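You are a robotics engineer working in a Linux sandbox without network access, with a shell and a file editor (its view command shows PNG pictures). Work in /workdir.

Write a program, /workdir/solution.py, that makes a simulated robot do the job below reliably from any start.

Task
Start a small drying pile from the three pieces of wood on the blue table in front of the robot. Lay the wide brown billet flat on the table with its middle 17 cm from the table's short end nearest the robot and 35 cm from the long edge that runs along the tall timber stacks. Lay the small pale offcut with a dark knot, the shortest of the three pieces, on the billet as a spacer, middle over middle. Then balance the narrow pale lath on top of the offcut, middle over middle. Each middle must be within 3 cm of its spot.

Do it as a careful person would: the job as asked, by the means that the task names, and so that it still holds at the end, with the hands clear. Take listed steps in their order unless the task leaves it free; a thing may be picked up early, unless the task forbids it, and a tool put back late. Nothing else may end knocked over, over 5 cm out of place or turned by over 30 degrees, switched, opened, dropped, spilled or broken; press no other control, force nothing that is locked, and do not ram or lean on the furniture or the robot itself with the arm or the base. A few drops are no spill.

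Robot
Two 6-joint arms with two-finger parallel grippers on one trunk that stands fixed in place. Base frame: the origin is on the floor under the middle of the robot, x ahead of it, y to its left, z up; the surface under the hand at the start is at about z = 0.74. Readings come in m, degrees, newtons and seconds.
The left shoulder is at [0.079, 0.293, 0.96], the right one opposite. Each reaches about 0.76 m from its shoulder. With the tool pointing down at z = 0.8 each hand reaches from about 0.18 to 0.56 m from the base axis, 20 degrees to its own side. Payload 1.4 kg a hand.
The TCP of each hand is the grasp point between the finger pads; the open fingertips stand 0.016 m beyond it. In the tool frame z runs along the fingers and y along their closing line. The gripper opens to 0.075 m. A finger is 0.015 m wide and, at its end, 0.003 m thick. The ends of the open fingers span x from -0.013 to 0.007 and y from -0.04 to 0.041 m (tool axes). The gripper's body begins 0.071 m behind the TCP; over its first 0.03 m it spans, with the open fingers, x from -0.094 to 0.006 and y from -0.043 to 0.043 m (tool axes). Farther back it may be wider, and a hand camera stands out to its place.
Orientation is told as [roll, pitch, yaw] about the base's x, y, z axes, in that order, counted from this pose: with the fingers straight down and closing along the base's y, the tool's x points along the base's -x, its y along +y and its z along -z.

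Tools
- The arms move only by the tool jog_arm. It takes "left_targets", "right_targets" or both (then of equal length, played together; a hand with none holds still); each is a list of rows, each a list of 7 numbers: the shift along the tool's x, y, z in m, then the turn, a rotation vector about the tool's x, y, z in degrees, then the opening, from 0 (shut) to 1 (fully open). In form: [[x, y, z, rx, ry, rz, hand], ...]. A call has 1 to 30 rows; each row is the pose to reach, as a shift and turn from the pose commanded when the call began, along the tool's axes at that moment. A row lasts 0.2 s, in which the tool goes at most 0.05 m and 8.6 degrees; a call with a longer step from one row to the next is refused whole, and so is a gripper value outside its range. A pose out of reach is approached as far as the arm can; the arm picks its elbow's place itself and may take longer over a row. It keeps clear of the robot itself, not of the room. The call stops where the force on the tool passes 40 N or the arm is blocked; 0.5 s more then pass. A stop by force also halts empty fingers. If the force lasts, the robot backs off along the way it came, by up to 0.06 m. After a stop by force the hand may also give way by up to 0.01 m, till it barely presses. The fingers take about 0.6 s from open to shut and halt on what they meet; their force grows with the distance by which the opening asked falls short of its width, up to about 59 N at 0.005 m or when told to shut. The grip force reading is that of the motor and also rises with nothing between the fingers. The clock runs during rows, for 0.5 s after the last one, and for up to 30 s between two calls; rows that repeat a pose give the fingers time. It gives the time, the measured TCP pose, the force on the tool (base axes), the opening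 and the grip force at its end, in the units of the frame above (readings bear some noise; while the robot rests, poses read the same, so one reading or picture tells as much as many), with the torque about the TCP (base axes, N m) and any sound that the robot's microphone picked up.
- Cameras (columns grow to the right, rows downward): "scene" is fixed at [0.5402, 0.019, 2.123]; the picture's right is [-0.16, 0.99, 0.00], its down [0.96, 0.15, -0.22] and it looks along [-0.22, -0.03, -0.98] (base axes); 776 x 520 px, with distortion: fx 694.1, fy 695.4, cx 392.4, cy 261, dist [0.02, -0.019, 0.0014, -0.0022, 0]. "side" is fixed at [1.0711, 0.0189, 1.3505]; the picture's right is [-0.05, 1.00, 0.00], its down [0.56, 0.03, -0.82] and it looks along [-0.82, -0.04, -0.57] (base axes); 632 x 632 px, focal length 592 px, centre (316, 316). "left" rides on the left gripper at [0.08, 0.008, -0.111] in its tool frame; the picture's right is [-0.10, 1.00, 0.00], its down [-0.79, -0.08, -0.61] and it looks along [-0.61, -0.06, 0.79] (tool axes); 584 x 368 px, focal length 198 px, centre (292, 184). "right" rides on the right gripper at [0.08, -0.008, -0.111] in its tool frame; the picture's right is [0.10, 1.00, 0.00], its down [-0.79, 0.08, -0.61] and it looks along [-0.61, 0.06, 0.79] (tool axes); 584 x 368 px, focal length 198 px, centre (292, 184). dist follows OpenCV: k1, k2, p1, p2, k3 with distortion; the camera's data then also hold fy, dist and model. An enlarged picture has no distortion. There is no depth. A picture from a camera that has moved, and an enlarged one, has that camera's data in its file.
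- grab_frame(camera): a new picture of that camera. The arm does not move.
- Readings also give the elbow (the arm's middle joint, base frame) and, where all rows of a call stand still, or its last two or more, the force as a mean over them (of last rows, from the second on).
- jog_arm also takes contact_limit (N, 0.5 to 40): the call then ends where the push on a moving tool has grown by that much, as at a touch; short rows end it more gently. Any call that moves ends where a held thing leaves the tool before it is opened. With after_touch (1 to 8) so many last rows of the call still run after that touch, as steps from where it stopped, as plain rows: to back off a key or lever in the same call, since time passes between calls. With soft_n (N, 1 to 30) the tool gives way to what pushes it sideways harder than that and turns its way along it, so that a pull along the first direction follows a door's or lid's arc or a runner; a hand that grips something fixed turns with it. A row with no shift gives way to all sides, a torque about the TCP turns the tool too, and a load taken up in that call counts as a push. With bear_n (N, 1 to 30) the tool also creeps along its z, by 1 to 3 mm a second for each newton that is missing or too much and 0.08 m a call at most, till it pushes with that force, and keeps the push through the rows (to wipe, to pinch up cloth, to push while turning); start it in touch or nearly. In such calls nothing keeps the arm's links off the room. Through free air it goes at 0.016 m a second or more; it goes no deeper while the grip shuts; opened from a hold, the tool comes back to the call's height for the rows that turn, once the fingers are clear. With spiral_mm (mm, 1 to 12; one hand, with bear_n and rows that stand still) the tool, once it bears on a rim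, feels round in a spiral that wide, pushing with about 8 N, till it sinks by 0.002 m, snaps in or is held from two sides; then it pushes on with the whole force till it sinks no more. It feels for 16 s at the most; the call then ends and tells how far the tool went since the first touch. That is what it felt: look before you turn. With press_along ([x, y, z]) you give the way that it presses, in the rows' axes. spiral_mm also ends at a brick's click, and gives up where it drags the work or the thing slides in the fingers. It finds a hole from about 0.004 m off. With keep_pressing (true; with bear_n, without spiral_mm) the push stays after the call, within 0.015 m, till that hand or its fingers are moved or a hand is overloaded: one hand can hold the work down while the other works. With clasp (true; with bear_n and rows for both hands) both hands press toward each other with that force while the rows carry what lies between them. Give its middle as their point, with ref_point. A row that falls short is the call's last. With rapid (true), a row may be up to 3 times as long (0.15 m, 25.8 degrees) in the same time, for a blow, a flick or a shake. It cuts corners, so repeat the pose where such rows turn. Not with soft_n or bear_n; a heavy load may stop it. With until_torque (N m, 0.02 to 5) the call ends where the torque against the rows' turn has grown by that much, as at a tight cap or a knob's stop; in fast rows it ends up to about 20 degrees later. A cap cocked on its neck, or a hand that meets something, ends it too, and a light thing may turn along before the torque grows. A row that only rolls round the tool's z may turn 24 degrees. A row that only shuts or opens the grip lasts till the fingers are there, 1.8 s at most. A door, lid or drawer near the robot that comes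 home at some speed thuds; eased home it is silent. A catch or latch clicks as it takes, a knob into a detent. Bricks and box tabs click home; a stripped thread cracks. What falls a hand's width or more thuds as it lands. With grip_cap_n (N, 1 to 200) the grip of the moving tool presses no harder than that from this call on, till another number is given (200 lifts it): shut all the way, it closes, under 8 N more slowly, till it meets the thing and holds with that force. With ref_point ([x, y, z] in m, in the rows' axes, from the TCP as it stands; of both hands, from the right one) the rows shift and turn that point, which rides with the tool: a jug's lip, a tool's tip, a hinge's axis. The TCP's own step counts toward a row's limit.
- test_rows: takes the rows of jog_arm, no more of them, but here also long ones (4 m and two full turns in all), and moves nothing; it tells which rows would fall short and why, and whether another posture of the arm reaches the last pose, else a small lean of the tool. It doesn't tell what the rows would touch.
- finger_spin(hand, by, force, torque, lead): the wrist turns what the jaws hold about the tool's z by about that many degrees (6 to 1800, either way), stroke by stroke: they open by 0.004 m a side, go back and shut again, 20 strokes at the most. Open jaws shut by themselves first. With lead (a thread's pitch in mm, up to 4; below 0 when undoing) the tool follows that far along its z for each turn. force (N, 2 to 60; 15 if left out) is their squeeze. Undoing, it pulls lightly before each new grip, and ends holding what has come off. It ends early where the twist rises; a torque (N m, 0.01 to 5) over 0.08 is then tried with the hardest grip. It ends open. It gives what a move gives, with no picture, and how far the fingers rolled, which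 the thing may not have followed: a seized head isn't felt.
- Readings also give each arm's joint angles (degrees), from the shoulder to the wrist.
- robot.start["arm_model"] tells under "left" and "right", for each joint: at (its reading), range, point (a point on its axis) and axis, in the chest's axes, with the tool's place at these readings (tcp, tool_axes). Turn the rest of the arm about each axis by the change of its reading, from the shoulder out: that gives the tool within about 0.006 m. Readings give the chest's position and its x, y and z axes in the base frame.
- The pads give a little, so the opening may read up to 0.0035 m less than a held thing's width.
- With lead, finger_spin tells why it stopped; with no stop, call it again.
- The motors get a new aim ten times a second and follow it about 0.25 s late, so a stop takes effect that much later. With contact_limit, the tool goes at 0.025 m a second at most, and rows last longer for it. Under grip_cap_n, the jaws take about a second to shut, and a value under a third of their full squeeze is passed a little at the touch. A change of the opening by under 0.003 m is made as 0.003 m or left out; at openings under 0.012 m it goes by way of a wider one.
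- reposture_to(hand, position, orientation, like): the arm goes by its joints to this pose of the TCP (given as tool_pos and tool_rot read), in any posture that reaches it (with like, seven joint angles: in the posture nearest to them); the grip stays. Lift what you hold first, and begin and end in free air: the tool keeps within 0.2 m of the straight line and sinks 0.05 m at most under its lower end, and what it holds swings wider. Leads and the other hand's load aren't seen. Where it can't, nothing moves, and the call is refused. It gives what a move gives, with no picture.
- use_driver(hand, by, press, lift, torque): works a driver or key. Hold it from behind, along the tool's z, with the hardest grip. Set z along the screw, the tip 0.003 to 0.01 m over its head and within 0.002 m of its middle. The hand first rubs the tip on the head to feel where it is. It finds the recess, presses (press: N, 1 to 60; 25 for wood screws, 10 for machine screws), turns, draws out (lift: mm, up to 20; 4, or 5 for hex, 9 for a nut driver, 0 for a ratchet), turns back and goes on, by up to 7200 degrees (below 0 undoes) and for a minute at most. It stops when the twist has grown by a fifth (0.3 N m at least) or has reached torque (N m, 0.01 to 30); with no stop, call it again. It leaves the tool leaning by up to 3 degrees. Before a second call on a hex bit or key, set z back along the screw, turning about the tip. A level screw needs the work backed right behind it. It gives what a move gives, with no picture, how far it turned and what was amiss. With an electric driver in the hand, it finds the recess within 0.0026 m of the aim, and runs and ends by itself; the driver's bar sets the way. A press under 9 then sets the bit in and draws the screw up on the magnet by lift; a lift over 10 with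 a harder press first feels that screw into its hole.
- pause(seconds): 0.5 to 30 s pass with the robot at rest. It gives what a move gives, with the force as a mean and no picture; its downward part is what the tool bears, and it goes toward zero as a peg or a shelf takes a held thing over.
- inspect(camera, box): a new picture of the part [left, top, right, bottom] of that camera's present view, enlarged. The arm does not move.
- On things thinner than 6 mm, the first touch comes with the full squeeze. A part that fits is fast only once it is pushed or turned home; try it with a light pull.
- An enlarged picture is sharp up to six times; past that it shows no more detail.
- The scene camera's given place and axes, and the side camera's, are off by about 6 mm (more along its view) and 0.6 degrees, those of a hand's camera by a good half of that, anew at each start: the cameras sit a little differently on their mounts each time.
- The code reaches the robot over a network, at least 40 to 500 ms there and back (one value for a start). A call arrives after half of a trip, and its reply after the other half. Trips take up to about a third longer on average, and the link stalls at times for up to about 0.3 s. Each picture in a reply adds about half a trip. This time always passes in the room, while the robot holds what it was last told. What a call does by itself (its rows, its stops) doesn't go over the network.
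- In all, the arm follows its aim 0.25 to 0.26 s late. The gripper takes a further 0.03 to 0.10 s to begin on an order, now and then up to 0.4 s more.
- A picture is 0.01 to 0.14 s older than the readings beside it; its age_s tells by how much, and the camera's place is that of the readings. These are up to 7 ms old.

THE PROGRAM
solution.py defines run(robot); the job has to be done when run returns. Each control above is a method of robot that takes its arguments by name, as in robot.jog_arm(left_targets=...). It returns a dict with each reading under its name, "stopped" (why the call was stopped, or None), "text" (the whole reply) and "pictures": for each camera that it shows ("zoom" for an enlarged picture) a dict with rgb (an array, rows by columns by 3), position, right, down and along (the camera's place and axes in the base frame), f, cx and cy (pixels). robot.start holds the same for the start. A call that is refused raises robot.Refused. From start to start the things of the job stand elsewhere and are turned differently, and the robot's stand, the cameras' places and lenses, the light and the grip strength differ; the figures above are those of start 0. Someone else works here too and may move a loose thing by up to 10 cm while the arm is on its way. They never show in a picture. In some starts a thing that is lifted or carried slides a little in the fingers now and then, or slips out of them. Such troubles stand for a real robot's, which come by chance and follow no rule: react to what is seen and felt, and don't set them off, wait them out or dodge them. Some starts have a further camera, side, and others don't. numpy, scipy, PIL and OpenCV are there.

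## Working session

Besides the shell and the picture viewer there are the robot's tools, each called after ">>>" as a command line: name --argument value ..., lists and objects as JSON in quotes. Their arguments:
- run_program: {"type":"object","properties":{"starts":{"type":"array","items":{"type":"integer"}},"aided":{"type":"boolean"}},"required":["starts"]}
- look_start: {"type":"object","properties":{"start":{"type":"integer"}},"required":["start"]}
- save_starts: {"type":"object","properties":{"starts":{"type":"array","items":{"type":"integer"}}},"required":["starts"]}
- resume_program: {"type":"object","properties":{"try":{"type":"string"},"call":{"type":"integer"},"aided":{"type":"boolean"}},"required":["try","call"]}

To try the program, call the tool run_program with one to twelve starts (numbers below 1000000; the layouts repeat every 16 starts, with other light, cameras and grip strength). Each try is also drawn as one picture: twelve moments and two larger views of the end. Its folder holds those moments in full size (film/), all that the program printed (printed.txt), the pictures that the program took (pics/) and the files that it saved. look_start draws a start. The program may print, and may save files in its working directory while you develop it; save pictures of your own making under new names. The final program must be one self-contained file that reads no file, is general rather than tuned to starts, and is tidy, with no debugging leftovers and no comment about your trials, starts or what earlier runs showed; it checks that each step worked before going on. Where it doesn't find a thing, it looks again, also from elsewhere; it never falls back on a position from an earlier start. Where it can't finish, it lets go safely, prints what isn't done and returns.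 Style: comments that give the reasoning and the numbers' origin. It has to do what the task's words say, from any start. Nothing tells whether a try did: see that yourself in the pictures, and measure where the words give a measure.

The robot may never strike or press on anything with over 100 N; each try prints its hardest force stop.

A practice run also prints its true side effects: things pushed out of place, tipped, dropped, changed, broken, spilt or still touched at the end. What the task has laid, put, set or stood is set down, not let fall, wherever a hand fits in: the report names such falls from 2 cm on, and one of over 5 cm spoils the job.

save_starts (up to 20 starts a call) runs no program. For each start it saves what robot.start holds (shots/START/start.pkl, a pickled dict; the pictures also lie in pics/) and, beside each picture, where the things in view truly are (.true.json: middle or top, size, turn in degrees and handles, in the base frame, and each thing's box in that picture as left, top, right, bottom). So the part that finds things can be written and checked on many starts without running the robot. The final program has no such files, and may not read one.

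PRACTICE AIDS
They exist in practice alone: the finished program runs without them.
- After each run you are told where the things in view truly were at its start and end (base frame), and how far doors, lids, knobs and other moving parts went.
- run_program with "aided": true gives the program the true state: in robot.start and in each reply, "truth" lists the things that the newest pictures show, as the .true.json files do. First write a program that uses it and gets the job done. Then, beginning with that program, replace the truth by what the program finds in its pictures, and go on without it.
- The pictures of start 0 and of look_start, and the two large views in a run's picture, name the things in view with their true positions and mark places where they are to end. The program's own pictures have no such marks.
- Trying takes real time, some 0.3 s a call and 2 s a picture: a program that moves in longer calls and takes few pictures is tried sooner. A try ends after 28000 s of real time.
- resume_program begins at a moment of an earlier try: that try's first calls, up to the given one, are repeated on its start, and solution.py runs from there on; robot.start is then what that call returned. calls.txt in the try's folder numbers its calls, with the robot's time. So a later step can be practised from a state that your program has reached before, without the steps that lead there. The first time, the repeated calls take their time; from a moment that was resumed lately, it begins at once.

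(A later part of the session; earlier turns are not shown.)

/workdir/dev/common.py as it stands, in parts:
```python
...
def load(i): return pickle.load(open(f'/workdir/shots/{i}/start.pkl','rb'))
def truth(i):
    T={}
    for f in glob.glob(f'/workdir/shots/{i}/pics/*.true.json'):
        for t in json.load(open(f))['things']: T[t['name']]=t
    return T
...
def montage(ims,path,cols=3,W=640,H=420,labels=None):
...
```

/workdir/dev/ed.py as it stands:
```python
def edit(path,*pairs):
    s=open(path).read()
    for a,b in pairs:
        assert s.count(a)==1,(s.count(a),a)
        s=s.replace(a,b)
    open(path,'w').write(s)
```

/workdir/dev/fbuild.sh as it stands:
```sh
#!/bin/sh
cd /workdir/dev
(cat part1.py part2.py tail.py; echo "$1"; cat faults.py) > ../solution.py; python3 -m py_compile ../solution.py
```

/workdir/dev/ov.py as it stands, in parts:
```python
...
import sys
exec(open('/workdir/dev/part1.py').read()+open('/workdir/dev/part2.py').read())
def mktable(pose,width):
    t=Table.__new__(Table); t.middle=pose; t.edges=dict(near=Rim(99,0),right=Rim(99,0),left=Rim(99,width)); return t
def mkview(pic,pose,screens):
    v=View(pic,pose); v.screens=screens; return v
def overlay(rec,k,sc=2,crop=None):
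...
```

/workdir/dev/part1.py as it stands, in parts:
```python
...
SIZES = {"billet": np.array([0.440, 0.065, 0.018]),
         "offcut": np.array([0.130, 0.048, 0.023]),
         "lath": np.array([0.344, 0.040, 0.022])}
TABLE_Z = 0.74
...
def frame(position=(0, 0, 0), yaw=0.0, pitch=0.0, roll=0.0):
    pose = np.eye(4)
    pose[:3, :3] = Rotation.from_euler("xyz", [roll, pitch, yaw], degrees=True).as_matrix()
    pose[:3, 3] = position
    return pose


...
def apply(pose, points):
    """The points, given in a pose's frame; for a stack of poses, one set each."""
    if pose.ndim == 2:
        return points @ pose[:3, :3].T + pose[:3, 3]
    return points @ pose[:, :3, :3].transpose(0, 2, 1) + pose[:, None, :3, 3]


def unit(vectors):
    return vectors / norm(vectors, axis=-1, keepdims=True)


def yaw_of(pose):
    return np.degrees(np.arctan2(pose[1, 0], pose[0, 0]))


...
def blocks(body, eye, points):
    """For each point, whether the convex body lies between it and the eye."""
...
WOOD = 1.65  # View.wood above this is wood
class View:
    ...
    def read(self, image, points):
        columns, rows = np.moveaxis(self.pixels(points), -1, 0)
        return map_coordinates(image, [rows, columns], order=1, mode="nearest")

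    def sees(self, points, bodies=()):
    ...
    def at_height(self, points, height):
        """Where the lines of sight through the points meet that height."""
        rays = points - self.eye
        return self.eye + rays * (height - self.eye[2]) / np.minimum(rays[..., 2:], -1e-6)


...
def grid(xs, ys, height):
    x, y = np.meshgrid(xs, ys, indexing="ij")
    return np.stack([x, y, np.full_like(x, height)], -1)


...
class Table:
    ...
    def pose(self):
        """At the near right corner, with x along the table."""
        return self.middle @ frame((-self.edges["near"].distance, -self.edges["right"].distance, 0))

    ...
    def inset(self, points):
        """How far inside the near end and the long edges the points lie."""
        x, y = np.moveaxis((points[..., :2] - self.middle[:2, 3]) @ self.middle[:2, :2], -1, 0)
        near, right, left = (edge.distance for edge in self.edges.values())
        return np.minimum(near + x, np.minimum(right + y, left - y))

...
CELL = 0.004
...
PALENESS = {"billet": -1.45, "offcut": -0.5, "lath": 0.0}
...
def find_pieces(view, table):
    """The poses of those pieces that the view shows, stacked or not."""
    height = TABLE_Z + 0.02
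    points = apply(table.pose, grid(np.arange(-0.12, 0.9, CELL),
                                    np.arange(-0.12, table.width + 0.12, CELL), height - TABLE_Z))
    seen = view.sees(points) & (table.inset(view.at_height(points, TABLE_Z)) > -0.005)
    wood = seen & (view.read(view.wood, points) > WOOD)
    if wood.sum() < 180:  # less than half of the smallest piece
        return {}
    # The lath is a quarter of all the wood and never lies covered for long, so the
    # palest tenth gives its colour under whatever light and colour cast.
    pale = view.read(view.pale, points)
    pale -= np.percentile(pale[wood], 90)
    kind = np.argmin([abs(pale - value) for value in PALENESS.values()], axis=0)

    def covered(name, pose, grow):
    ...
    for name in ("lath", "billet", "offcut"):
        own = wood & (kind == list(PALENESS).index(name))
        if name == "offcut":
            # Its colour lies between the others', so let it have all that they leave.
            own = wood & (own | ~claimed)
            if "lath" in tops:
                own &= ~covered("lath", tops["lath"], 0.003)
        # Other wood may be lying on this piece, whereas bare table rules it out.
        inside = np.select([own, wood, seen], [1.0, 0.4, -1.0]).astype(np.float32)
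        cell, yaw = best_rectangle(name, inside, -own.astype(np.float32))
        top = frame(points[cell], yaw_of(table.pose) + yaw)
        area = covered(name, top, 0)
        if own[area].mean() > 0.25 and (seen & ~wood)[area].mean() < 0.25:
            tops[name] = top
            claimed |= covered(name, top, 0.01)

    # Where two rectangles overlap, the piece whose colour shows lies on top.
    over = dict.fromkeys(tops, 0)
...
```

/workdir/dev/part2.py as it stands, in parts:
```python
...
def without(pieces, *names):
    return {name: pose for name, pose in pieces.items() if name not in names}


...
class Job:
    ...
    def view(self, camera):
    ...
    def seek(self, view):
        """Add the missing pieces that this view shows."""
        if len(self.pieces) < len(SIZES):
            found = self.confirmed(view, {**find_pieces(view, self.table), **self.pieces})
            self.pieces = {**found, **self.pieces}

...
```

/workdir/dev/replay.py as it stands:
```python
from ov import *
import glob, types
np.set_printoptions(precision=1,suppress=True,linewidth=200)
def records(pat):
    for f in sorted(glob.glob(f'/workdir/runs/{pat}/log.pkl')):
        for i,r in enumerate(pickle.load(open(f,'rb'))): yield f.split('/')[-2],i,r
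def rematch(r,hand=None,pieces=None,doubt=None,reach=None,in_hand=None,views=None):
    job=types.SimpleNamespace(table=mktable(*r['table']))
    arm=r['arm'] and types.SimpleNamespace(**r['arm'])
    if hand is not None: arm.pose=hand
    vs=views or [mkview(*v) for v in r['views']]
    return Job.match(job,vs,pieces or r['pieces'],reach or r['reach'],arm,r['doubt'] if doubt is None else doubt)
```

```bash
cd /workdir; dev/fbuild.sh "FAULT='move'; SEED=1; VICTIMS=['billet','offcut','lath']; WHEN=(0.2,0.95); DIST=(0.015,0.1); TURN=20"
```

```text
(no output)
```

>>> run_program --starts '[17008,17009,17010,17011,17012,17013,17014,17015,17016,17017,17018,17019]' --aided true

```text
start 17008: the program ran to its end; ended at 267 s after 178 calls; force stops 0; side effects: none; picture: runs/024_start17008/film.png
truly, at the start (base frame, m): wide wooden billet middle [0.228, 0.066, 0.749], turned -180.0 degrees; far table top top [0.37, -0.03, 0.74], turned 90.0 degrees; wooden offcut middle [0.412, 0.29, 0.751], turned 90.0 degrees; short pale lath middle [0.44, -0.293, 0.751], turned 90.0 degrees
truly, at the end (base frame, m): wide wooden billet middle [0.373, -0.024, 0.749], turned 175.0 degrees; far table top top [0.37, -0.03, 0.74], turned 90.0 degrees; wooden offcut middle [0.373, -0.032, 0.77], turned 85.0 degrees; short pale lath middle [0.373, -0.031, 0.792], turned 175.0 degrees
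victim lath
draw billet left draw 10; carry billet left 0 180 0; carry offcut left 0 0 0; carry lath right 0 0 0; Setback: not where it should be: lath.
carry lath right 0 0 -10; The pile stands.
clock 266.8

start 17009: the program ran to its end; ended at 211 s after 156 calls; force stops 0; side effects: none; picture: runs/024_start17009/film.png
truly, at the start (base frame, m): wide wooden billet middle [0.311, 0.023, 0.749], turned 180.0 degrees; far table top top [0.32, -0.08, 0.74], turned 90.0 degrees; wooden offcut middle [0.464, 0.176, 0.751], turned 90.0 degrees; short pale lath middle [0.456, -0.27, 0.751], turned 90.0 degrees
truly, at the end (base frame, m): wide wooden billet middle [0.324, -0.079, 0.749], turned 145.0 degrees; far table top top [0.32, -0.08, 0.74], turned 90.0 degrees; wooden offcut middle [0.325, -0.08, 0.77], turned 55.0 degrees; short pale lath middle [0.324, -0.077, 0.792], turned 145.0 degrees
victim offcut
carry billet right 0 0 0; carry offcut left 0 0 -18; Setback: not where it should be: offcut.
carry offcut left 0 0 -10; carry lath right 0 0 0; The pile stands.
clock 210.7

start 17010: the program ran to its end; ended at 224 s after 158 calls; force stops 0; side effects: none; picture: runs/024_start17010/film.png
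truly, at the start (base frame, m): wide wooden billet middle [0.271, -0.037, 0.749], turned 180.0 degrees; far table top top [0.37, -0.03, 0.74], turned 90.0 degrees; wooden offcut middle [0.341, 0.233, 0.751], turned 90.0 degrees; short pale lath middle [0.429, -0.297, 0.751], turned 90.0 degrees
truly, at the end (base frame, m): wide wooden billet middle [0.374, -0.021, 0.749], turned 155.0 degrees; far table top top [0.37, -0.03, 0.74], turned 90.0 degrees; wooden offcut middle [0.374, -0.021, 0.77], turned 65.0 degrees; short pale lath middle [0.377, -0.017, 0.792], turned 155.0 degrees
victim lath
carry billet left 0 180 0; carry offcut left 0 0 0; carry lath right 0 0 0; Setback: not where it should be: lath.
carry lath right 0 0 -10; The pile stands.
clock 223.0

start 17011: the program ran to its end; ended at 274 s after 209 calls; force stops 0; side effects: none; picture: runs/024_start17011/film.png
truly, at the start (base frame, m): wide wooden billet middle [0.235, -0.136, 0.749], turned 180.0 degrees; far table top top [0.37, -0.13, 0.74], turned 90.0 degrees; wooden offcut middle [0.261, 0.174, 0.751], turned 90.0 degrees; short pale lath middle [0.467, -0.302, 0.751], turned 90.0 degrees
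truly, at the end (base frame, m): wide wooden billet middle [0.372, -0.122, 0.749], turned 180.0 degrees; far table top top [0.37, -0.13, 0.74], turned 90.0 degrees; wooden offcut middle [0.371, -0.124, 0.77], turned 152.0 degrees; short pale lath middle [0.368, -0.122, 0.792], turned 180.0 degrees
victim lath
carry lath right 0 0 0; draw billet right draw 18; carry billet right 0 0 0; carry offcut left 0 0 18; carry lath right 0 0 0; Setback: not where it should be: lath.
carry lath right 0 0 -10; The pile stands.
clock 274.1

start 17012: the program ran to its end; ended at 208 s after 155 calls; force stops 0; side effects: none; picture: runs/024_start17012/film.png
truly, at the start (base frame, m): wide wooden billet middle [0.357, 0.035, 0.749], turned 180.0 degrees; far table top top [0.42, -0.03, 0.74], turned 90.0 degrees; wooden offcut middle [0.471, 0.266, 0.751], turned 90.0 degrees; short pale lath middle [0.538, -0.29, 0.751], turned 90.0 degrees
truly, at the end (base frame, m): wide wooden billet middle [0.423, -0.027, 0.749], turned -180.0 degrees; far table top top [0.42, -0.03, 0.74], turned 90.0 degrees; wooden offcut middle [0.427, -0.034, 0.77], turned 90.0 degrees; short pale lath middle [0.426, -0.036, 0.792], turned -180.0 degrees
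victim offcut
carry billet right 0 0 0; carry offcut left 0 0 -10; Setback: not where it should be: offcut.
carry offcut left 0 0 -18; carry lath right 0 0 -10; The pile stands.
clock 207.3

start 17013: the program ran to its end; ended at 212 s after 159 calls; force stops 0; side effects: none; picture: runs/024_start17013/film.png
truly, at the start (base frame, m): wide wooden billet middle [0.368, -0.003, 0.749], turned 180.0 degrees; far table top top [0.42, -0.08, 0.74], turned 90.0 degrees; wooden offcut middle [0.478, 0.229, 0.751], turned 90.0 degrees; short pale lath middle [0.527, -0.365, 0.751], turned 90.0 degrees
truly, at the end (base frame, m): wide wooden billet middle [0.42, -0.079, 0.749], turned 180.0 degrees; far table top top [0.42, -0.08, 0.74], turned 90.0 degrees; wooden offcut middle [0.425, -0.078, 0.77], turned 89.0 degrees; short pale lath middle [0.426, -0.081, 0.792], turned -180.0 degrees
victim lath
carry billet right 0 0 0; carry offcut left 0 0 -25; carry lath right 0 0 -18; Setback: not where it should be: lath.
carry lath right 0 0 -10; The pile stands.
clock 211.3

start 17014: the program ran to its end; ended at 70 s after 29 calls; force stops 0; side effects: none; picture: runs/024_start17014/film.png
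truly, at the start (base frame, m): wide wooden billet middle [0.248, -0.122, 0.749], turned -180.0 degrees; far table top top [0.37, -0.13, 0.74], turned 90.0 degrees; wooden offcut middle [0.313, 0.162, 0.751], turned 90.0 degrees; short pale lath middle [0.437, -0.423, 0.751], turned 90.0 degrees
truly, at the end (base frame, m): wide wooden billet middle [0.248, -0.122, 0.749], turned -180.0 degrees; far table top top [0.37, -0.13, 0.74], turned 90.0 degrees; wooden offcut middle [0.313, 0.162, 0.751], turned 90.0 degrees; short pale lath middle [0.437, -0.423, 0.751], turned 90.0 degrees
victim billet
Setback: cannot find the lath.
Setback: cannot find the lath.
Setback: cannot find the lath.
Not done: the billet and the offcut and the lath not laid.
clock 70.0

start 17015: the program ran to its end; ended at 203 s after 150 calls; force stops 0; side effects: none; picture: runs/024_start17015/film.png
truly, at the start (base frame, m): wide wooden billet middle [0.268, -0.035, 0.749], turned 180.0 degrees; far table top top [0.37, -0.08, 0.74], turned 90.0 degrees; wooden offcut middle [0.347, 0.237, 0.751], turned 90.0 degrees; short pale lath middle [0.515, -0.356, 0.751], turned 90.0 degrees
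truly, at the end (base frame, m): wide wooden billet middle [0.374, -0.075, 0.749], turned -180.0 degrees; far table top top [0.37, -0.08, 0.74], turned 90.0 degrees; wooden offcut middle [0.376, -0.081, 0.77], turned 90.0 degrees; short pale lath middle [0.372, -0.084, 0.792], turned 180.0 degrees
victim billet
carry billet right 0 0 0; Setback: not where it should be: billet.
carry billet right 0 0 10; carry offcut left 0 0 -10; carry lath right 0 0 -10; The pile stands.
clock 202.8

start 17016: the program ran to its end; ended at 305 s after 204 calls; force stops 0; side effects: none; picture: runs/024_start17016/film.png
truly, at the start (base frame, m): wide wooden billet middle [0.405, -0.008, 0.749], turned -180.0 degrees; far table top top [0.37, -0.08, 0.74], turned 90.0 degrees; wooden offcut middle [0.52, 0.179, 0.751], turned 90.0 degrees; short pale lath middle [0.69, -0.29, 0.751], turned 90.0 degrees
truly, at the end (base frame, m): wide wooden billet middle [0.373, -0.076, 0.749], turned 180.0 degrees; far table top top [0.37, -0.08, 0.74], turned 90.0 degrees; wooden offcut middle [0.374, -0.078, 0.77], turned 90.0 degrees; short pale lath middle [0.372, -0.077, 0.792], turned 179.0 degrees
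victim billet
carry billet right 0 0 0; Setback: not where it should be: billet.
carry billet right 0 0 -10; carry offcut left 0 0 -10; carry lath right -0.2 0 -25; carry lath right 0 0 0; The pile stands.
clock 304.2

start 17017: the program ran to its end; ended at 249 s after 189 calls; force stops 0; side effects: none; picture: runs/024_start17017/film.png
truly, at the start (base frame, m): wide wooden billet middle [0.186, -0.086, 0.749], turned 180.0 degrees; far table top top [0.32, -0.08, 0.74], turned 90.0 degrees; wooden offcut middle [0.332, 0.193, 0.751], turned 90.0 degrees; short pale lath middle [0.346, -0.366, 0.751], turned 90.0 degrees
truly, at the end (base frame, m): wide wooden billet middle [0.328, -0.07, 0.749], turned -160.0 degrees; far table top top [0.32, -0.08, 0.74], turned 90.0 degrees; wooden offcut middle [0.33, -0.068, 0.77], turned 109.0 degrees; short pale lath middle [0.332, -0.067, 0.792], turned -160.0 degrees
victim billet
carry billet left 0 180 0; Setback: not where it should be: billet.
draw billet right draw 10; Setback: the fingertips have slid off the billet.
draw billet right draw 18; carry billet right 0 0 0; carry offcut left 0 0 0; carry lath right 0 0 0; The pile stands.
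clock 248.5

start 17018: the program ran to its end; ended at 194 s after 156 calls; force stops 0; side effects: none; picture: runs/024_start17018/film.png
truly, at the start (base frame, m): wide wooden billet middle [0.34, 0.1, 0.749], turned 180.0 degrees; far table top top [0.47, 0.02, 0.74], turned 90.0 degrees; wooden offcut middle [0.463, 0.282, 0.751], turned 90.0 degrees; short pale lath middle [0.609, -0.277, 0.751], turned 90.0 degrees
truly, at the end (base frame, m): wide wooden billet middle [0.472, 0.03, 0.749], turned 140.0 degrees; far table top top [0.47, 0.02, 0.74], turned 90.0 degrees; wooden offcut middle [0.473, 0.029, 0.77], turned 50.0 degrees; short pale lath middle [0.48, 0.031, 0.792], turned 141.0 degrees
victim offcut
carry billet left 0 180 0; carry offcut left 0 0 -18; Setback: not where it should be: offcut.
carry offcut left 0 0 -10; carry lath right 0 0 -32; The pile stands.
clock 193.7

start 17019: the program ran to its end; ended at 259 s after 164 calls; force stops 0; side effects: none; picture: runs/024_start17019/film.png
truly, at the start (base frame, m): wide wooden billet middle [0.241, 0.027, 0.749], turned 180.0 degrees; far table top top [0.37, -0.08, 0.74], turned 90.0 degrees; wooden offcut middle [0.456, 0.238, 0.751], turned 90.0 degrees; short pale lath middle [0.505, -0.358, 0.751], turned 90.0 degrees
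truly, at the end (base frame, m): wide wooden billet middle [0.366, -0.078, 0.749], turned 179.0 degrees; far table top top [0.37, -0.08, 0.74], turned 90.0 degrees; wooden offcut middle [0.368, -0.082, 0.77], turned 89.0 degrees; short pale lath middle [0.367, -0.079, 0.792], turned 179.0 degrees
victim lath
draw billet left draw 10; carry billet right 0 0 0; carry offcut left 0 0 -10; carry lath right 0 0 0; The pile stands.
clock 258.7
```

```bash
cd /workdir; ls runs/024_start17014/pics; cut -c1-260 runs/024_start17014/trace.txt | head -30; cd dev; python3 - <<'E'
from common import *
fs=sorted(glob.glob('/workdir/runs/024_start17014/pics/*.png'))
fs=[f for f in fs if '000_' not in f or 'scene' in f][:4]
montage([cv2.imread(f)[...,::-1] for f in fs],'/workdir/pics/o.png',cols=2,W=776,H=520,labels=[f.split('/')[-1] for f in fs])
E
```

```text
000_left.json
000_left.png
000_right.json
000_right.png
000_scene.json
000_scene.png
000_side.json
000_side.png
004_scene.json
004_scene.png
007_left.json
007_left.png
008_scene.json
008_scene.png
012_right.json
012_right.png
013_scene.json
013_scene.png
015_scene.json
015_scene.png
018_left.json
018_left.png
019_scene.json
019_scene.png
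023_right.json
023_right.png
024_scene.json
024_scene.png
026_scene.json
026_scene.png
028_left.json
028_left.png
030_scene.json
030_scene.png
034_right.json
034_right.png
035_scene.json
035_scene.png
   jog 5.2 l 16 [ 15.9 528.2  11.7] [ 0.   0.5 29.8  1. ]  -> [259.7 528.7 930.8] [0.4, 0.2, -30.0] F [-0.1, -1.4, -0.3] w 0.0751 0.1   
   jog 7.8 r 9 [  -0.1 -233.7   65. ] [  0.2   0.3 -29.4   1. ]  -> [ 257.9 -527.5  929.5] [0.0, 0.0, 29.9] F [-3.3, 5.2, -1.7] w 0.0751 0.0   
look#0 
look#1 | b [ 244.6 -134.8  749. ] [-0.  -0.  90.2] err [ -3.4 -12.8  -0. ] tilt 0 | o [308.3 149.  751.5] [0.  0.  0.2] err [ -4.7 -13.    0.5] tilt 0 
   jog 17.3 l 13 [-309.4 -335.3  -12.6] [ 0.3 -0.4 60.   1. ]  -> [359.3  86.6 944.3] [0.0, -0.8, -89.7] F [-3.0, 3.0, -1.8] w 0.0751 0.0   
look#2 l dhand [-1.3 -9.8 -3.4] [-0.9 -0.3  0.7] drift [-1.3 -9.8 -3.4] [-0.9 -0.3  0.7] | b [ 244.6 -135.3  749. ] [-0.  -0.  90.2] err [ -3.4 -13.3   0. ] tilt 0 | o [309.9 149.7 751.5] [-0.   0.   0.4] err [ -3.1 -12.3   0.5] tilt 0 
   jog 22.3 l 14 [453.2 -97.5   4.1] [ -0.7   1.8 -59.    1. ]  -> [261.6 537.9 934.5] [1.2, 0.9, -30.8] F [-5.2, -4.5, -1.7] w 0.0751 0.1   
look#3 | b [ 244.5 -135.5  749. ] [-0.  -0.  90.2] err [ -3.5 -13.5   0. ] tilt 0 | o [310.2 149.9 751.5] [-0.   0.   0.5] err [ -2.8 -12.1   0.5] tilt 0 
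   jog 26.5 r 10 [-162.3   77.5  -10.5] [  0.    0.  -60.1   1. ]  -> [ 359.5 -383.1  942.7] [-0.4, -0.1, 89.6] F [-3.9, 0.5, -1.0] w 0.0751 0.0   
look#4 r dhand [-4.8 -9.1 -3. ] [-1.6  0.8  2.8] drift [-4.8 -9.1 -3. ] [-1.6  0.8  2.8] | b [ 244.5 -134.7  749. ] [-0.  -0.  90.1] err [ -3.5 -12.7   0. ] tilt 0 | o [308.9 149.3 751.5] [-0.   0.   0.1] err [ -4.1 -12.7   0.5] tilt 0 
   jog 30.7 r 11 [137.   92.1   8.5] [-0.4 -1.6 62.4  1. ]  -> [ 269.5 -518.6  933.5] [1.1, -0.7, 28.3] F [-3.0, 2.7, -0.5] w 0.0751 0.1   
look#5 | b [ 244.5 -134.4  749. ] [-0.  0. 90.] err [ -3.5 -12.4   0. ] tilt 0 | o [308.9 149.3 751.5] [-0.   0.   0.1] err [ -4.1 -12.7   0.5] tilt 0 
look#6 
look#7 | b [ 244.5 -134.9  749. ] [-0.   0.  90.1] err [ -3.5 -12.9  -0. ] tilt 0 | o [308.3 149.1 751.5] [0.  0.  0.2] err [ -4.7 -12.9   0.5] tilt 0 
   jog 37.8 l 13 [-313.1 -330.4  -20.8] [ 0.4 -0.4 59.9  1. ]  -> [359.3  95.7 948.5] [0.1, 0.4, -90.7] F [-3.9, 3.1, -1.1] w 0.0751 0.1   
look#8 l dhand [-0.5 -1.8 -1.3] [ 0.4 -0.1 -0.1] drift [ -1.8 -11.6  -4.7] [-0.5 -0.4  0.6] | b [ 244.5 -135.2  749. ] [-0.  -0.  90.2] err [ -3.5 -13.2   0. ] tilt 0 | o [309.9 149.5 751.5] [-0.   0.   0.3] err [ -3.1 -12.5   0.5] tilt 0 
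   jog 42.6 l 14 [ 443.9 -103.9   16.2] [  0.4   0.4 -60.1   1. ]  -> [263.4 537.1 934.4] [0.5, 1.3, -30.7] F [-3.2, -4.0, -0.5] w 0.0751 0.0   
look#9 | b [ 244.5 -135.4  749. ] [-0.  -0.  90.2] err [ -3.5 -13.4   0. ] tilt 0 | o [310.  149.6 751.5] [-0.   0.   0.3] err [ -3.  -12.4   0.5] tilt 0 
   jog 46.3 r 10 [-154.3   85.5   -6. ] [  0.5  -0.6 -58.9   1. ]  -> [ 365.6 -372.6  943.3] [-1.3, -1.9, 86.1] F [-4.9, -0.4, -1.7] w 0.0751 0.1   
look#10 r dhand [-0.2 -0.6 -1.1] [-0.1  0.   0.1] drift [-5.1 -9.6 -4.1] [-1.7  0.8  2.9] | b [ 244.6 -134.9  749. ] [-0.  -0.  90.2] err [ -3.4 -12.9   0. ] tilt 0 | o [308.9 149.2 751.5] [-0.  0.  0.] err [ -4.1 -12.8   0.5] tilt 0 
   jog 50.7 r 11 [153.2  88.8   2.1] [-0.4  0.4 58.9  1. ]  -> [ 268.5 -516.8  934.4] [1.0, -1.4, 28.0] F [-2.2, 2.3, -1.0] w 0.0751 0.1   
look#11 | b [ 244.6 -134.8  749. ] [-0.  -0.  90.2] err [ -3.4 -12.8   0. ] tilt 0 | o [308.9 149.2 751.5] [-0.  0.  0.] err [ -4.1 -12.8   0.5] tilt 0 
look#12 
look#13 | b [ 244.5 -134.8  749. ] [-0.   0.  90.1] err [ -3.5 -12.8  -0. ] tilt 0 | o [308.5 149.1 751.5] [0.  0.  0.2] err [ -4.5 -12.9   0.5] tilt 0 
   jog 56.8 l 13 [-310.  -329.6  -20.3] [-0.1 -0.8 59.9  1. ]  -> [359.9  97.7 948.7] [0.0, 0.1, -90.5] F [-4.2, 2.7, -1.9] w 0.0751 0.1   
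look#14 l dhand [ 0.  -1.3 -0.1] [ 0.4 -0.  -0.1] drift [ -1.8 -12.8  -4.8] [-0.1 -0.4  0.5] | b [ 244.5 -135.   749. ] [-0.  -0.  90.1] err [ -3.5 -13.    0. ] tilt 0 | o [309.9 149.5 751.5] [-0.   0.   0.3] err [ -3.1 -12.5   0.5] tilt 0 
   jog 61.9 l 14 [ 444.  -103.5   14.1] [  0.4   0.3 -60.    1. ]  -> [262.2 538.9 939.2] [0.3, 1.1, -30.5] F [-1.5, -1.8, -0.9] w 0.0751 0.0   
look#15 | b [ 244.5 -135.2  749. ] [-0.  -0.  90.2] err [ -3.5 -13.2   0. ] tilt 0 | o [310.  149.6 751.5] [-0.   0.   0.4] err [ -3.  -12.4   0.5] tilt 0 
   jog 65.7 r 10 [-154.5   84.6   -4.5] [  0.   -0.2 -59.1   1. ]  -> [ 365.6 -374.2  944.1] [-1.2, -1.8, 86.4] F [-2.7, 0.1, -1.2] w 0.0751 0.0   
look#16 r dhand [ 0.2  0.1 -1.1] [ 0. -0. -0.] drift [-4.9 -9.6 -5.2] [-1.6  0.8  2.9] | b [ 244.6 -134.8  749. ] [-0.  -0.  90.2] err [ -3.4 -12.8   0. ] tilt 0 | o [308.8 149.3 751.5] [-0.  0.  0.] err [ -4.2 -12.7   0.5] tilt 0 
```

View /workdir/pics/o.png

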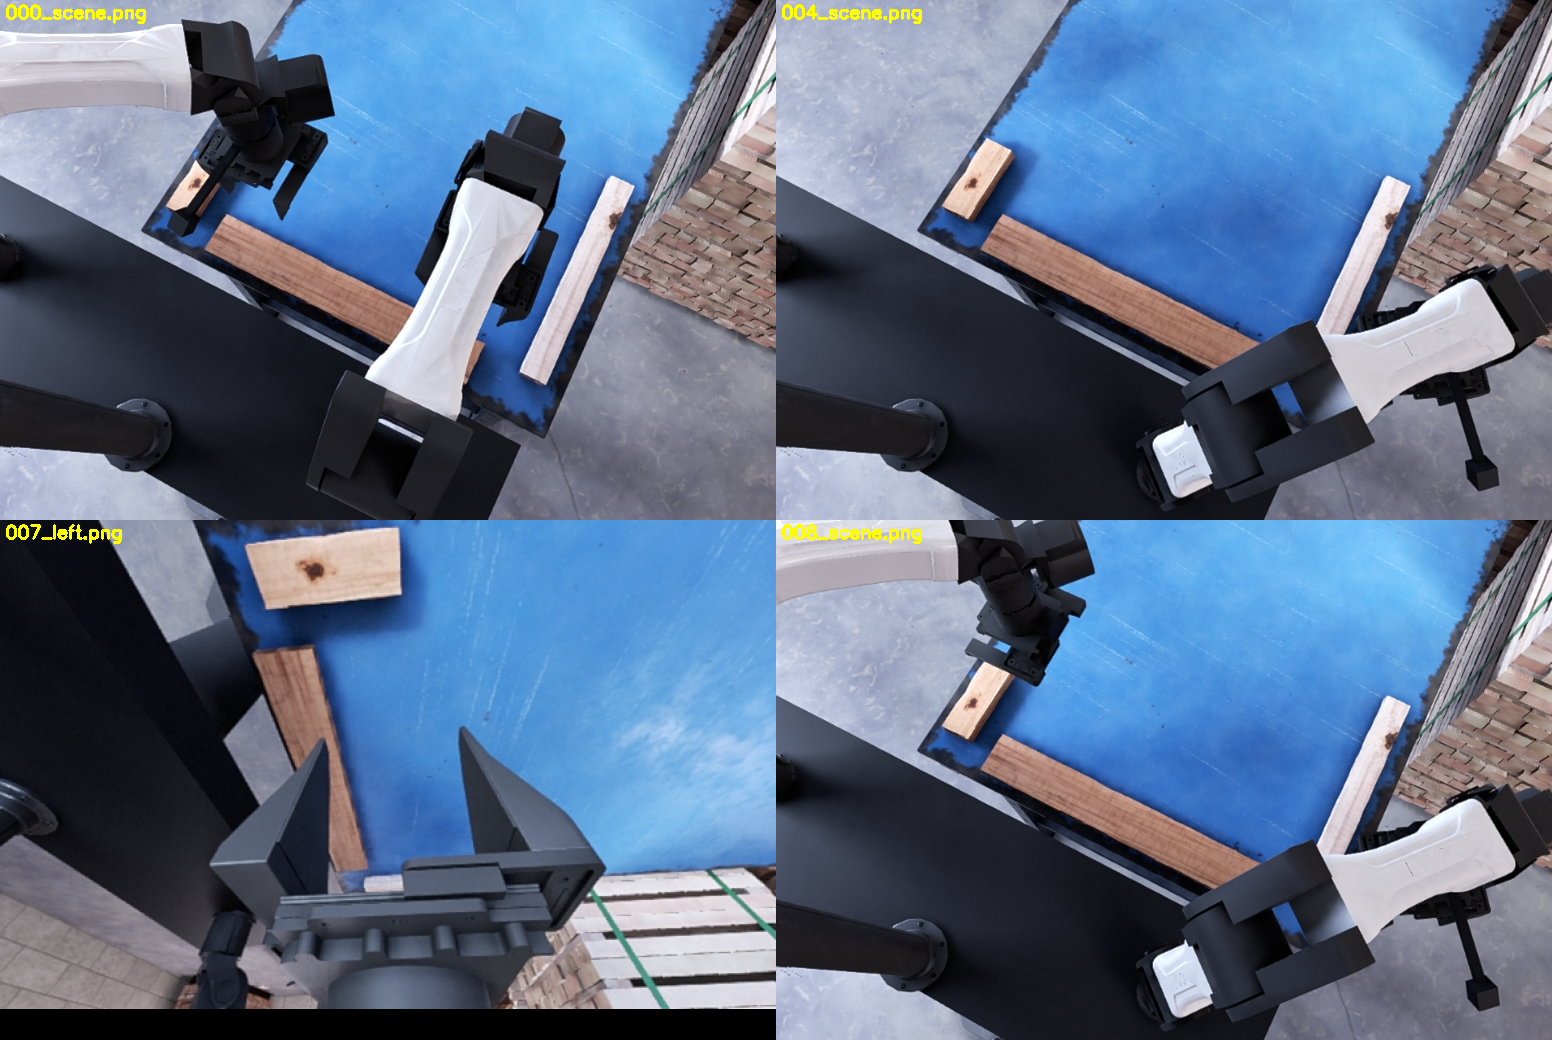

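```bash
cd /workdir/dev; export OMP_NUM_THREADS=1; python3 - <<'E'
from replay import *
L=pickle.load(open('/workdir/runs/024_start17014/log.pkl','rb'))
ims=[]
for i in (1,5,4):
    r=L[i]; k=len(r['views'])-1
    v=mkview(r['views'][k][0],r['cams'][k],r['views'][k][2]); tb=mktable(*r['table'])
    print(i,r['tab']['edges'],r['table'][0][:3,3]*1000,r['table'][1],v.eye*1000,{n:(p[:3,3]*1000,round(yaw_of(p))) for n,p in find_pieces(v,tb).items()})
    im,info=overlay(r,k); ims.append(im)
    points = apply(tb.pose, grid(np.arange(-0.12, 0.9, CELL),np.arange(-0.12, tb.width + 0.12, CELL), 0.02))
    seen = v.sees(points) & (tb.inset(v.at_height(points, TABLE_Z)) > -0.005)
    wood = seen & (v.read(v.wood, points) > WOOD)
    pale = v.read(v.pale, points); print(np.percentile(pale[wood],[10,30,50,70,80,90,95,99]),wood.sum())
    pale -= np.percentile(pale[wood], 90)
    kind = np.argmin([abs(pale - value) for value in PALENESS.values()], axis=0)
    o=np.zeros((*seen.shape,3),np.uint8); o[seen]=(0,0,120)
    for j,c in enumerate([(255,0,0),(0,255,0),(255,255,255)]): o[wood&(kind==j)]=c
    ims.append(cv2.resize(o,None,fx=3,fy=3,interpolation=0))
montage(ims,'/workdir/pics/o.png',cols=2,W=776,H=520)
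E
```

```text
1 {'near': (np.float32(40.41463), np.float64(0.387)), 'right': (np.float32(30.735962), np.float64(0.318)), 'left': (np.float32(46.62031), np.float64(0.365))} [ 202. -492.  740.] 0.683 [  58.  -314.5 1755.9] {'billet': (array([ 244.8, -135. ,  749. ]), 91), 'offcut': (array([307.3, 144.3, 751.5]), 1)}
[3.7 3.9 4.1 4.8 5.1 5.4 5.5 5.7] 2307
5 {'near': (np.float32(40.41463), np.float64(0.387)), 'right': (np.float32(30.735962), np.float64(0.318)), 'left': (np.float32(46.62031), np.float64(0.365))} [ 202. -492.  740.] 0.683 [ 365.1 -477.1 1047.6] {'billet': (array([ 247.8, -140.9,  749. ]), 90), 'offcut': (array([ 539.3, -435.1,  751.5]), 177)}
[4.2 4.9 5.4 5.7 5.8 5.9 6.  6. ] 4164
4 {'near': (np.float32(40.41463), np.float64(0.387)), 'right': (np.float32(30.735962), np.float64(0.318)), 'left': (np.float32(46.62031), np.float64(0.365))} [ 202. -492.  740.] 0.683 [  58.  -314.5 1755.9] {'billet': (array([ 240.9, -139. ,  749. ]), 90), 'offcut': (array([307.3, 144.3, 751.5]), 1)}
[3.8 3.9 4.1 4.7 4.9 5.1 5.3 5.7] 1733
```

View /workdir/pics/o.png

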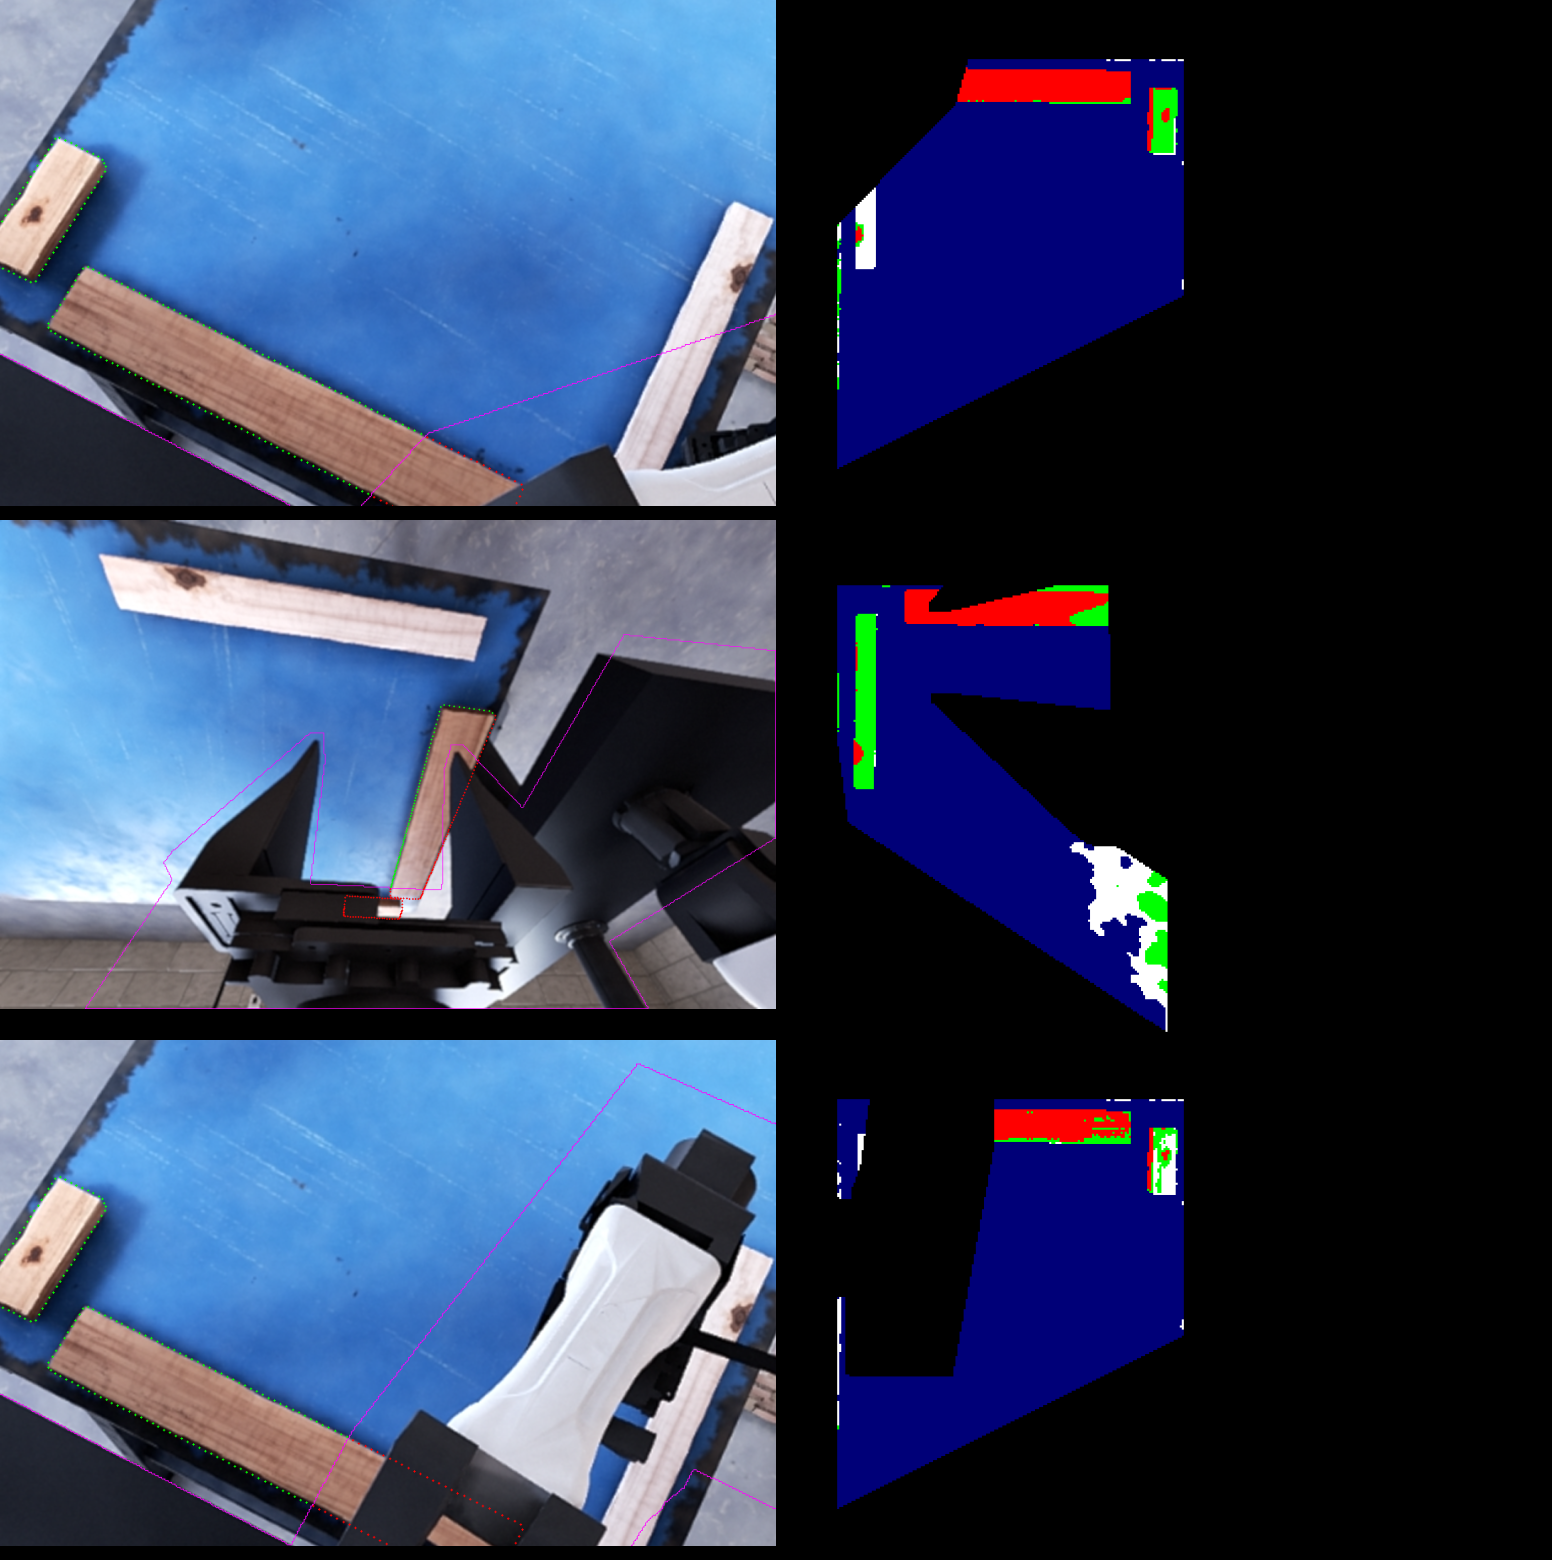

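```bash
cd /workdir/dev; export OMP_NUM_THREADS=1 OPENBLAS_NUM_THREADS=1; cat > t_hid.py <<'E'
from replay import *
import json
# scene-camera positions of all starts known, with the parked arms' screens of one run
cams={}
for f in glob.glob('/workdir/runs/*/pics/000_scene.json')+glob.glob('/workdir/shots/*/pics/*scene.json'):
    if 'true' in f: continue
    k=f.split('/')[-3]; k=int(k.split('start')[-1]); cams[k]=np.array(json.load(open(f))['position'])
print(len(cams)); C=np.array(list(cams.values())); print(np.percentile(C,[0,5,25,50,75,95,100],axis=0)*1000)
L=pickle.load(open('/workdir/runs/024_start17014/log.pkl','rb')); pic,pose,screens=L[1]['views'][0]
bodies=[np.c_[b[:,:3]@pose[:3,:3].T, b[:,3]-(b[:,:3]@pose[:3,:3].T)@pose[:3,3]] for b in screens]
NM={'wide wooden billet':'billet','wooden offcut':'offcut','short pale lath':'lath'}
rows=[]
for k,c in cams.items():
    T=truth(k%16); out=[]
    for n,m in NM.items():
        p=frame(T[n]['centre'],90 if m=='billet' else 0)
        pts=apply(p,grid(np.linspace(-.5,.5,20),np.linspace(-.5,.5,3),.5).reshape(-1,3)*SIZES[m])
        h=np.zeros(len(pts),bool)
        for b in bodies: h|=blocks(b,c,pts)
        out.append(h.mean())
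    rows.append((max(out),k,k%16,np.round(out,2).tolist(),(c*1000).round()))
for r in sorted(rows,key=lambda r:-r[0])[:20]: print(r[1:])
E
python3 t_hid.py
```

```text
120
[[  58.  -524.1 1679. ]
 [ 240.1 -309.8 1697.2]
 [ 448.7 -173.2 1752.6]
 [ 549.4  -65.4 1791.8]
 [ 654.9   71.8 2090.8]
 [ 791.5  181.6 2152.7]
 [ 955.2  338.6 2171.8]]
(17014, 6, [0.22, 0.0, 0.55], array([  58., -314., 1756.]))
(17017, 9, [0.33, 0.0, 0.0], array([ 352.,   80., 2127.]))
(16057, 9, [0.33, 0.0, 0.0], array([ 160.,  -44., 1789.]))
(15004, 12, [0.0, 0.0, 0.15], array([ 441., -524., 2079.]))
(54, 6, [0.0, 0.0, 0.03], array([ 725., -391., 2063.]))
(25, 9, [0.0, 0.0, 0.03], array([ 475., -385., 2076.]))
(16006, 6, [0.0, 0.0, 0.02], array([ 600., -335., 1739.]))
(1, 1, [0.0, 0.0, 0.0], array([ 464.,   23., 1726.]))
(16041, 9, [0.0, 0.0, 0.0], array([ 482., -167., 2113.]))
(13007, 15, [0.0, 0.0, 0.0], array([ 655., -131., 1704.]))
(13, 13, [0.0, 0.0, 0.0], array([ 801., -235., 2001.]))
(14001, 1, [0.0, 0.0, 0.0], array([ 257.,  172., 1697.]))
(16049, 1, [0.0, 0.0, 0.0], array([ 624.,   59., 1681.]))
(14004, 4, [0.0, 0.0, 0.0], array([ 553.,  -12., 1765.]))
(51, 3, [0.0, 0.0, 0.0], array([ 582., -100., 1768.]))
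(15001, 9, [0.0, 0.0, 0.0], array([ 527., -264., 2091.]))
(14002, 2, [0.0, 0.0, 0.0], array([ 343., -219., 1753.]))
(14006, 6, [0.0, 0.0, 0.0], array([ 740., -170., 2091.]))
(7, 7, [0.0, 0.0, 0.0], array([ 674.,  -26., 2130.]))
(16009, 9, [0.0, 0.0, 0.0], array([ 425., -123., 2126.]))
```

```bash
cd /workdir/dev; export OMP_NUM_THREADS=1 OPENBLAS_NUM_THREADS=1 MALLOC_TRIM_THRESHOLD_=1000000000 MALLOC_MMAP_THRESHOLD_=1000000000; python3 - <<'E'
from ed import edit
edit('part1.py',
('''    seen = view.sees(points) & (table.inset(view.at_height(points, TABLE_Z)) > -0.005)
''','''    seen = view.sees(points) & (table.inset(view.at_height(points, TABLE_Z)) > -0.005)
    seen &= unit(view.eye - points)[..., 2] > 0.5  # at under 30 degrees the paint glares like wood
'''),
('''        inside = np.select([own, wood, seen], [1.0, 0.4, -1.0]).astype(np.float32)
''','''        inside = np.select([own, wood, seen], [1.0, 0.2, -1.0]).astype(np.float32)
'''))
E
cat > t_seek.py <<'E'
import sys
from replay import *
from multiprocessing import Pool
def one(f):
    run=f.split('/')[-2]; L=pickle.load(open(f,'rb')); A=[r for r in L if r['arm']][:2]
    if len(A)<2: return run
    r=A[-1]; tr=r['truth']; off=np.mean([r['after'][n][:3,3]-tr[n]['centre'] for n in r['after']],0)
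    P=dict(r['after']); out=run
    for n in SIZES:
        job=Job.__new__(Job); job.table=mktable(*r['table']); job.pieces=without(P,n); res='--'
        for a in A:
            job.seek(mkview(a['views'][0][0],a['cams'][0],a['views'][0][2]))
            if n in job.pieces: res=a['arm']['side'][0]+str(((job.pieces[n][:3,3]-tr[n]['centre']-off)*1000).round().astype(int).tolist()); break
        out+=' | %s %s'%(n[0],res)
    return out
if __name__=='__main__':
    fs=[f for p in sys.argv[1:] for f in sorted(glob.glob(f'/workdir/runs/{p}/log.pkl'))]
    for l in Pool(2).imap(one,fs): print(l,flush=True)
E
time python3 t_seek.py '024*' '021*'
```

```text
024_start17008 | b l[0, -1, 0] | o l[0, 0, 0] | l --
024_start17009 | b -- | o l[-1, 1, 0] | l r[0, -1, 0]
024_start17010 | b r[1, 0, 0] | o l[-3, 0, 0] | l r[4, 2, 0]
024_start17011 | b -- | o l[-18, -356, 0] | l l[-312, 480, 0]
024_start17012 | b r[1, -2, 0] | o l[-121, -377, 0] | l r[-1, 2, 0]
024_start17013 | b r[-1, -8, 0] | o l[-1, 1, 0] | l r[0, -1, 0]
024_start17014 | b r[1, -1, 0] | o l[1, 0, 0] | l r[1, 1, 0]
024_start17015 | b -- | o l[1, -1, 0] | l r[-1, -1, 0]
024_start17016 | b r[0, -8, 0] | o l[1, 1, 0] | l r[-2, -2, 0]
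024_start17017 | b l[2, 1, 0] | o l[1, 0, 0] | l r[-1, 0, 0]
024_start17018 | b -- | o l[-1, 0, 0] | l r[1, 2, 0]
024_start17019 | b l[-2, 0, 0] | o l[-2, 0, 0] | l r[2, -4, 0]
021_start16005 | b r[-1, -11, 0] | o l[-5, 0, 0] | l r[5, 1, 0]
021_start16006 | b r[-1, 1, 0] | o l[5, 0, 0] | l r[-3, -3, 0]
021_start16007 | b r[-1, -3, 0] | o l[-1, -1, 0] | l r[3, 0, 0]
021_start16008 | b l[0, 0, 0] | o l[0, 0, 0] | l r[2, -1, 0]
021_start16010 | b -- | o l[-3, 0, 0] | l r[2, 2, 0]
021_start16011 | b l[0, 1, 0] | o l[1, -1, 0] | l r[0, -1, 0]
021_start16012 | b r[0, -1, 0] | o l[0, -1, 0] | l r[0, 0, 0]
021_start16013 | b l[0, 1, 0] | o l[1, 0, 0] | l r[-1, 1, 0]
021_start16017 | b -- | o l[-2, 0, 0] | l r[1, -1, 0]
021_start16025 | b l[1, 2, 0] | o l[3, 1, 0] | l r[-1, 1, 0]
021_start16049 | b r[0, -9, 0] | o l[-1, 0, 0] | l r[0, 0, 0]
021_start16057 | b l[1, 1, 0] | o l[2, 2, 0] | l r[-2, -1, 0]
real	1m5.909s
user	2m5.104s
sys	0m1.279s
```

```bash
cd /workdir/dev; export OMP_NUM_THREADS=1; cat > t_kind.py <<'E'
import sys
from replay import *
ims=[]
for a in sys.argv[1:]:
    run,j=a.split(':'); L=pickle.load(open(f'/workdir/runs/{run}/log.pkl','rb')); r=[r for r in L if r['arm']][int(j)]
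    v=mkview(r['views'][0][0],r['cams'][0],r['views'][0][2]); tb=mktable(*r['table'])
    print(a,{n:(p[:3,3]*1000,round(yaw_of(p))) for n,p in find_pieces(v,tb).items()})
    im,info=overlay(r,0); ims.append(im)
    points = apply(tb.pose, grid(np.arange(-0.12, 0.7, CELL),np.arange(-0.12, tb.width + 0.12, CELL), 0.02))
    seen = v.sees(points) & (tb.inset(v.at_height(points, TABLE_Z)) > -0.005) & (unit(v.eye - points)[..., 2] > 0.5)
    wood = seen & (v.read(v.wood, points) > WOOD)
    pale = v.read(v.pale, points); print(np.percentile(pale[wood],[10,30,50,70,80,90,95,99]),wood.sum())
    pale -= np.percentile(pale[wood], 90)
    kind = np.argmin([abs(pale - value) for value in PALENESS.values()], axis=0)
    o=np.zeros((*seen.shape,3),np.uint8); o[seen]=(0,0,120)
    for j,c in enumerate([(255,0,0),(0,255,0),(255,255,255)]): o[wood&(kind==j)]=c
    ims.append(cv2.resize(o,None,fx=3,fy=3,interpolation=0))
montage(ims,'/workdir/pics/o.png',cols=4,W=480,H=330)
E
python3 t_kind.py 024_start17011:0 024_start17012:0 024_start17008:1 024_start17009:0 024_start17009:1 024_start17015:1
```

```text
024_start17011:0 {'offcut': (array([ 236.3, -189.2,  751.5]), 88), 'lath': (array([144.5, 171. , 751. ]), -2)}
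[3.6 3.9 4.  4.1 4.4 4.7 4.8 5.4] 1194
024_start17012:0 {'offcut': (array([ 353.6, -120.9,  751.5]), 93)}
[4.1 4.3 4.4 4.5 4.6 4.9 5.  5.2] 1851
024_start17008:1 {'offcut': (array([ 333.3, -295.6,  751.5]), 2)}
[4.5 5.  5.2 5.4 5.6 5.9 6.  6. ] 1417
024_start17009:0 {'offcut': (array([464. , 175.6, 751.5]), -2)}
[4.  4.1 4.2 4.4 4.7 4.8 4.9 5.3] 2223
024_start17009:1 {'offcut': (array([307.6, -13.1, 751.5]), 89), 'lath': (array([ 454.4, -274. ,  751. ]), 0)}
[4.4 4.7 5.  5.2 5.3 5.4 5.5 5.5] 2027
024_start17015:1 {'offcut': (array([281.9, -72.2, 751.5]), 92), 'lath': (array([ 516. , -353.3,  751. ]), 0), 'billet': (array([279.6, -65.7, 772. ]), 90)}
[3.9 4.2 4.6 5.2 5.2 5.3 5.3 5.4] 1693
```

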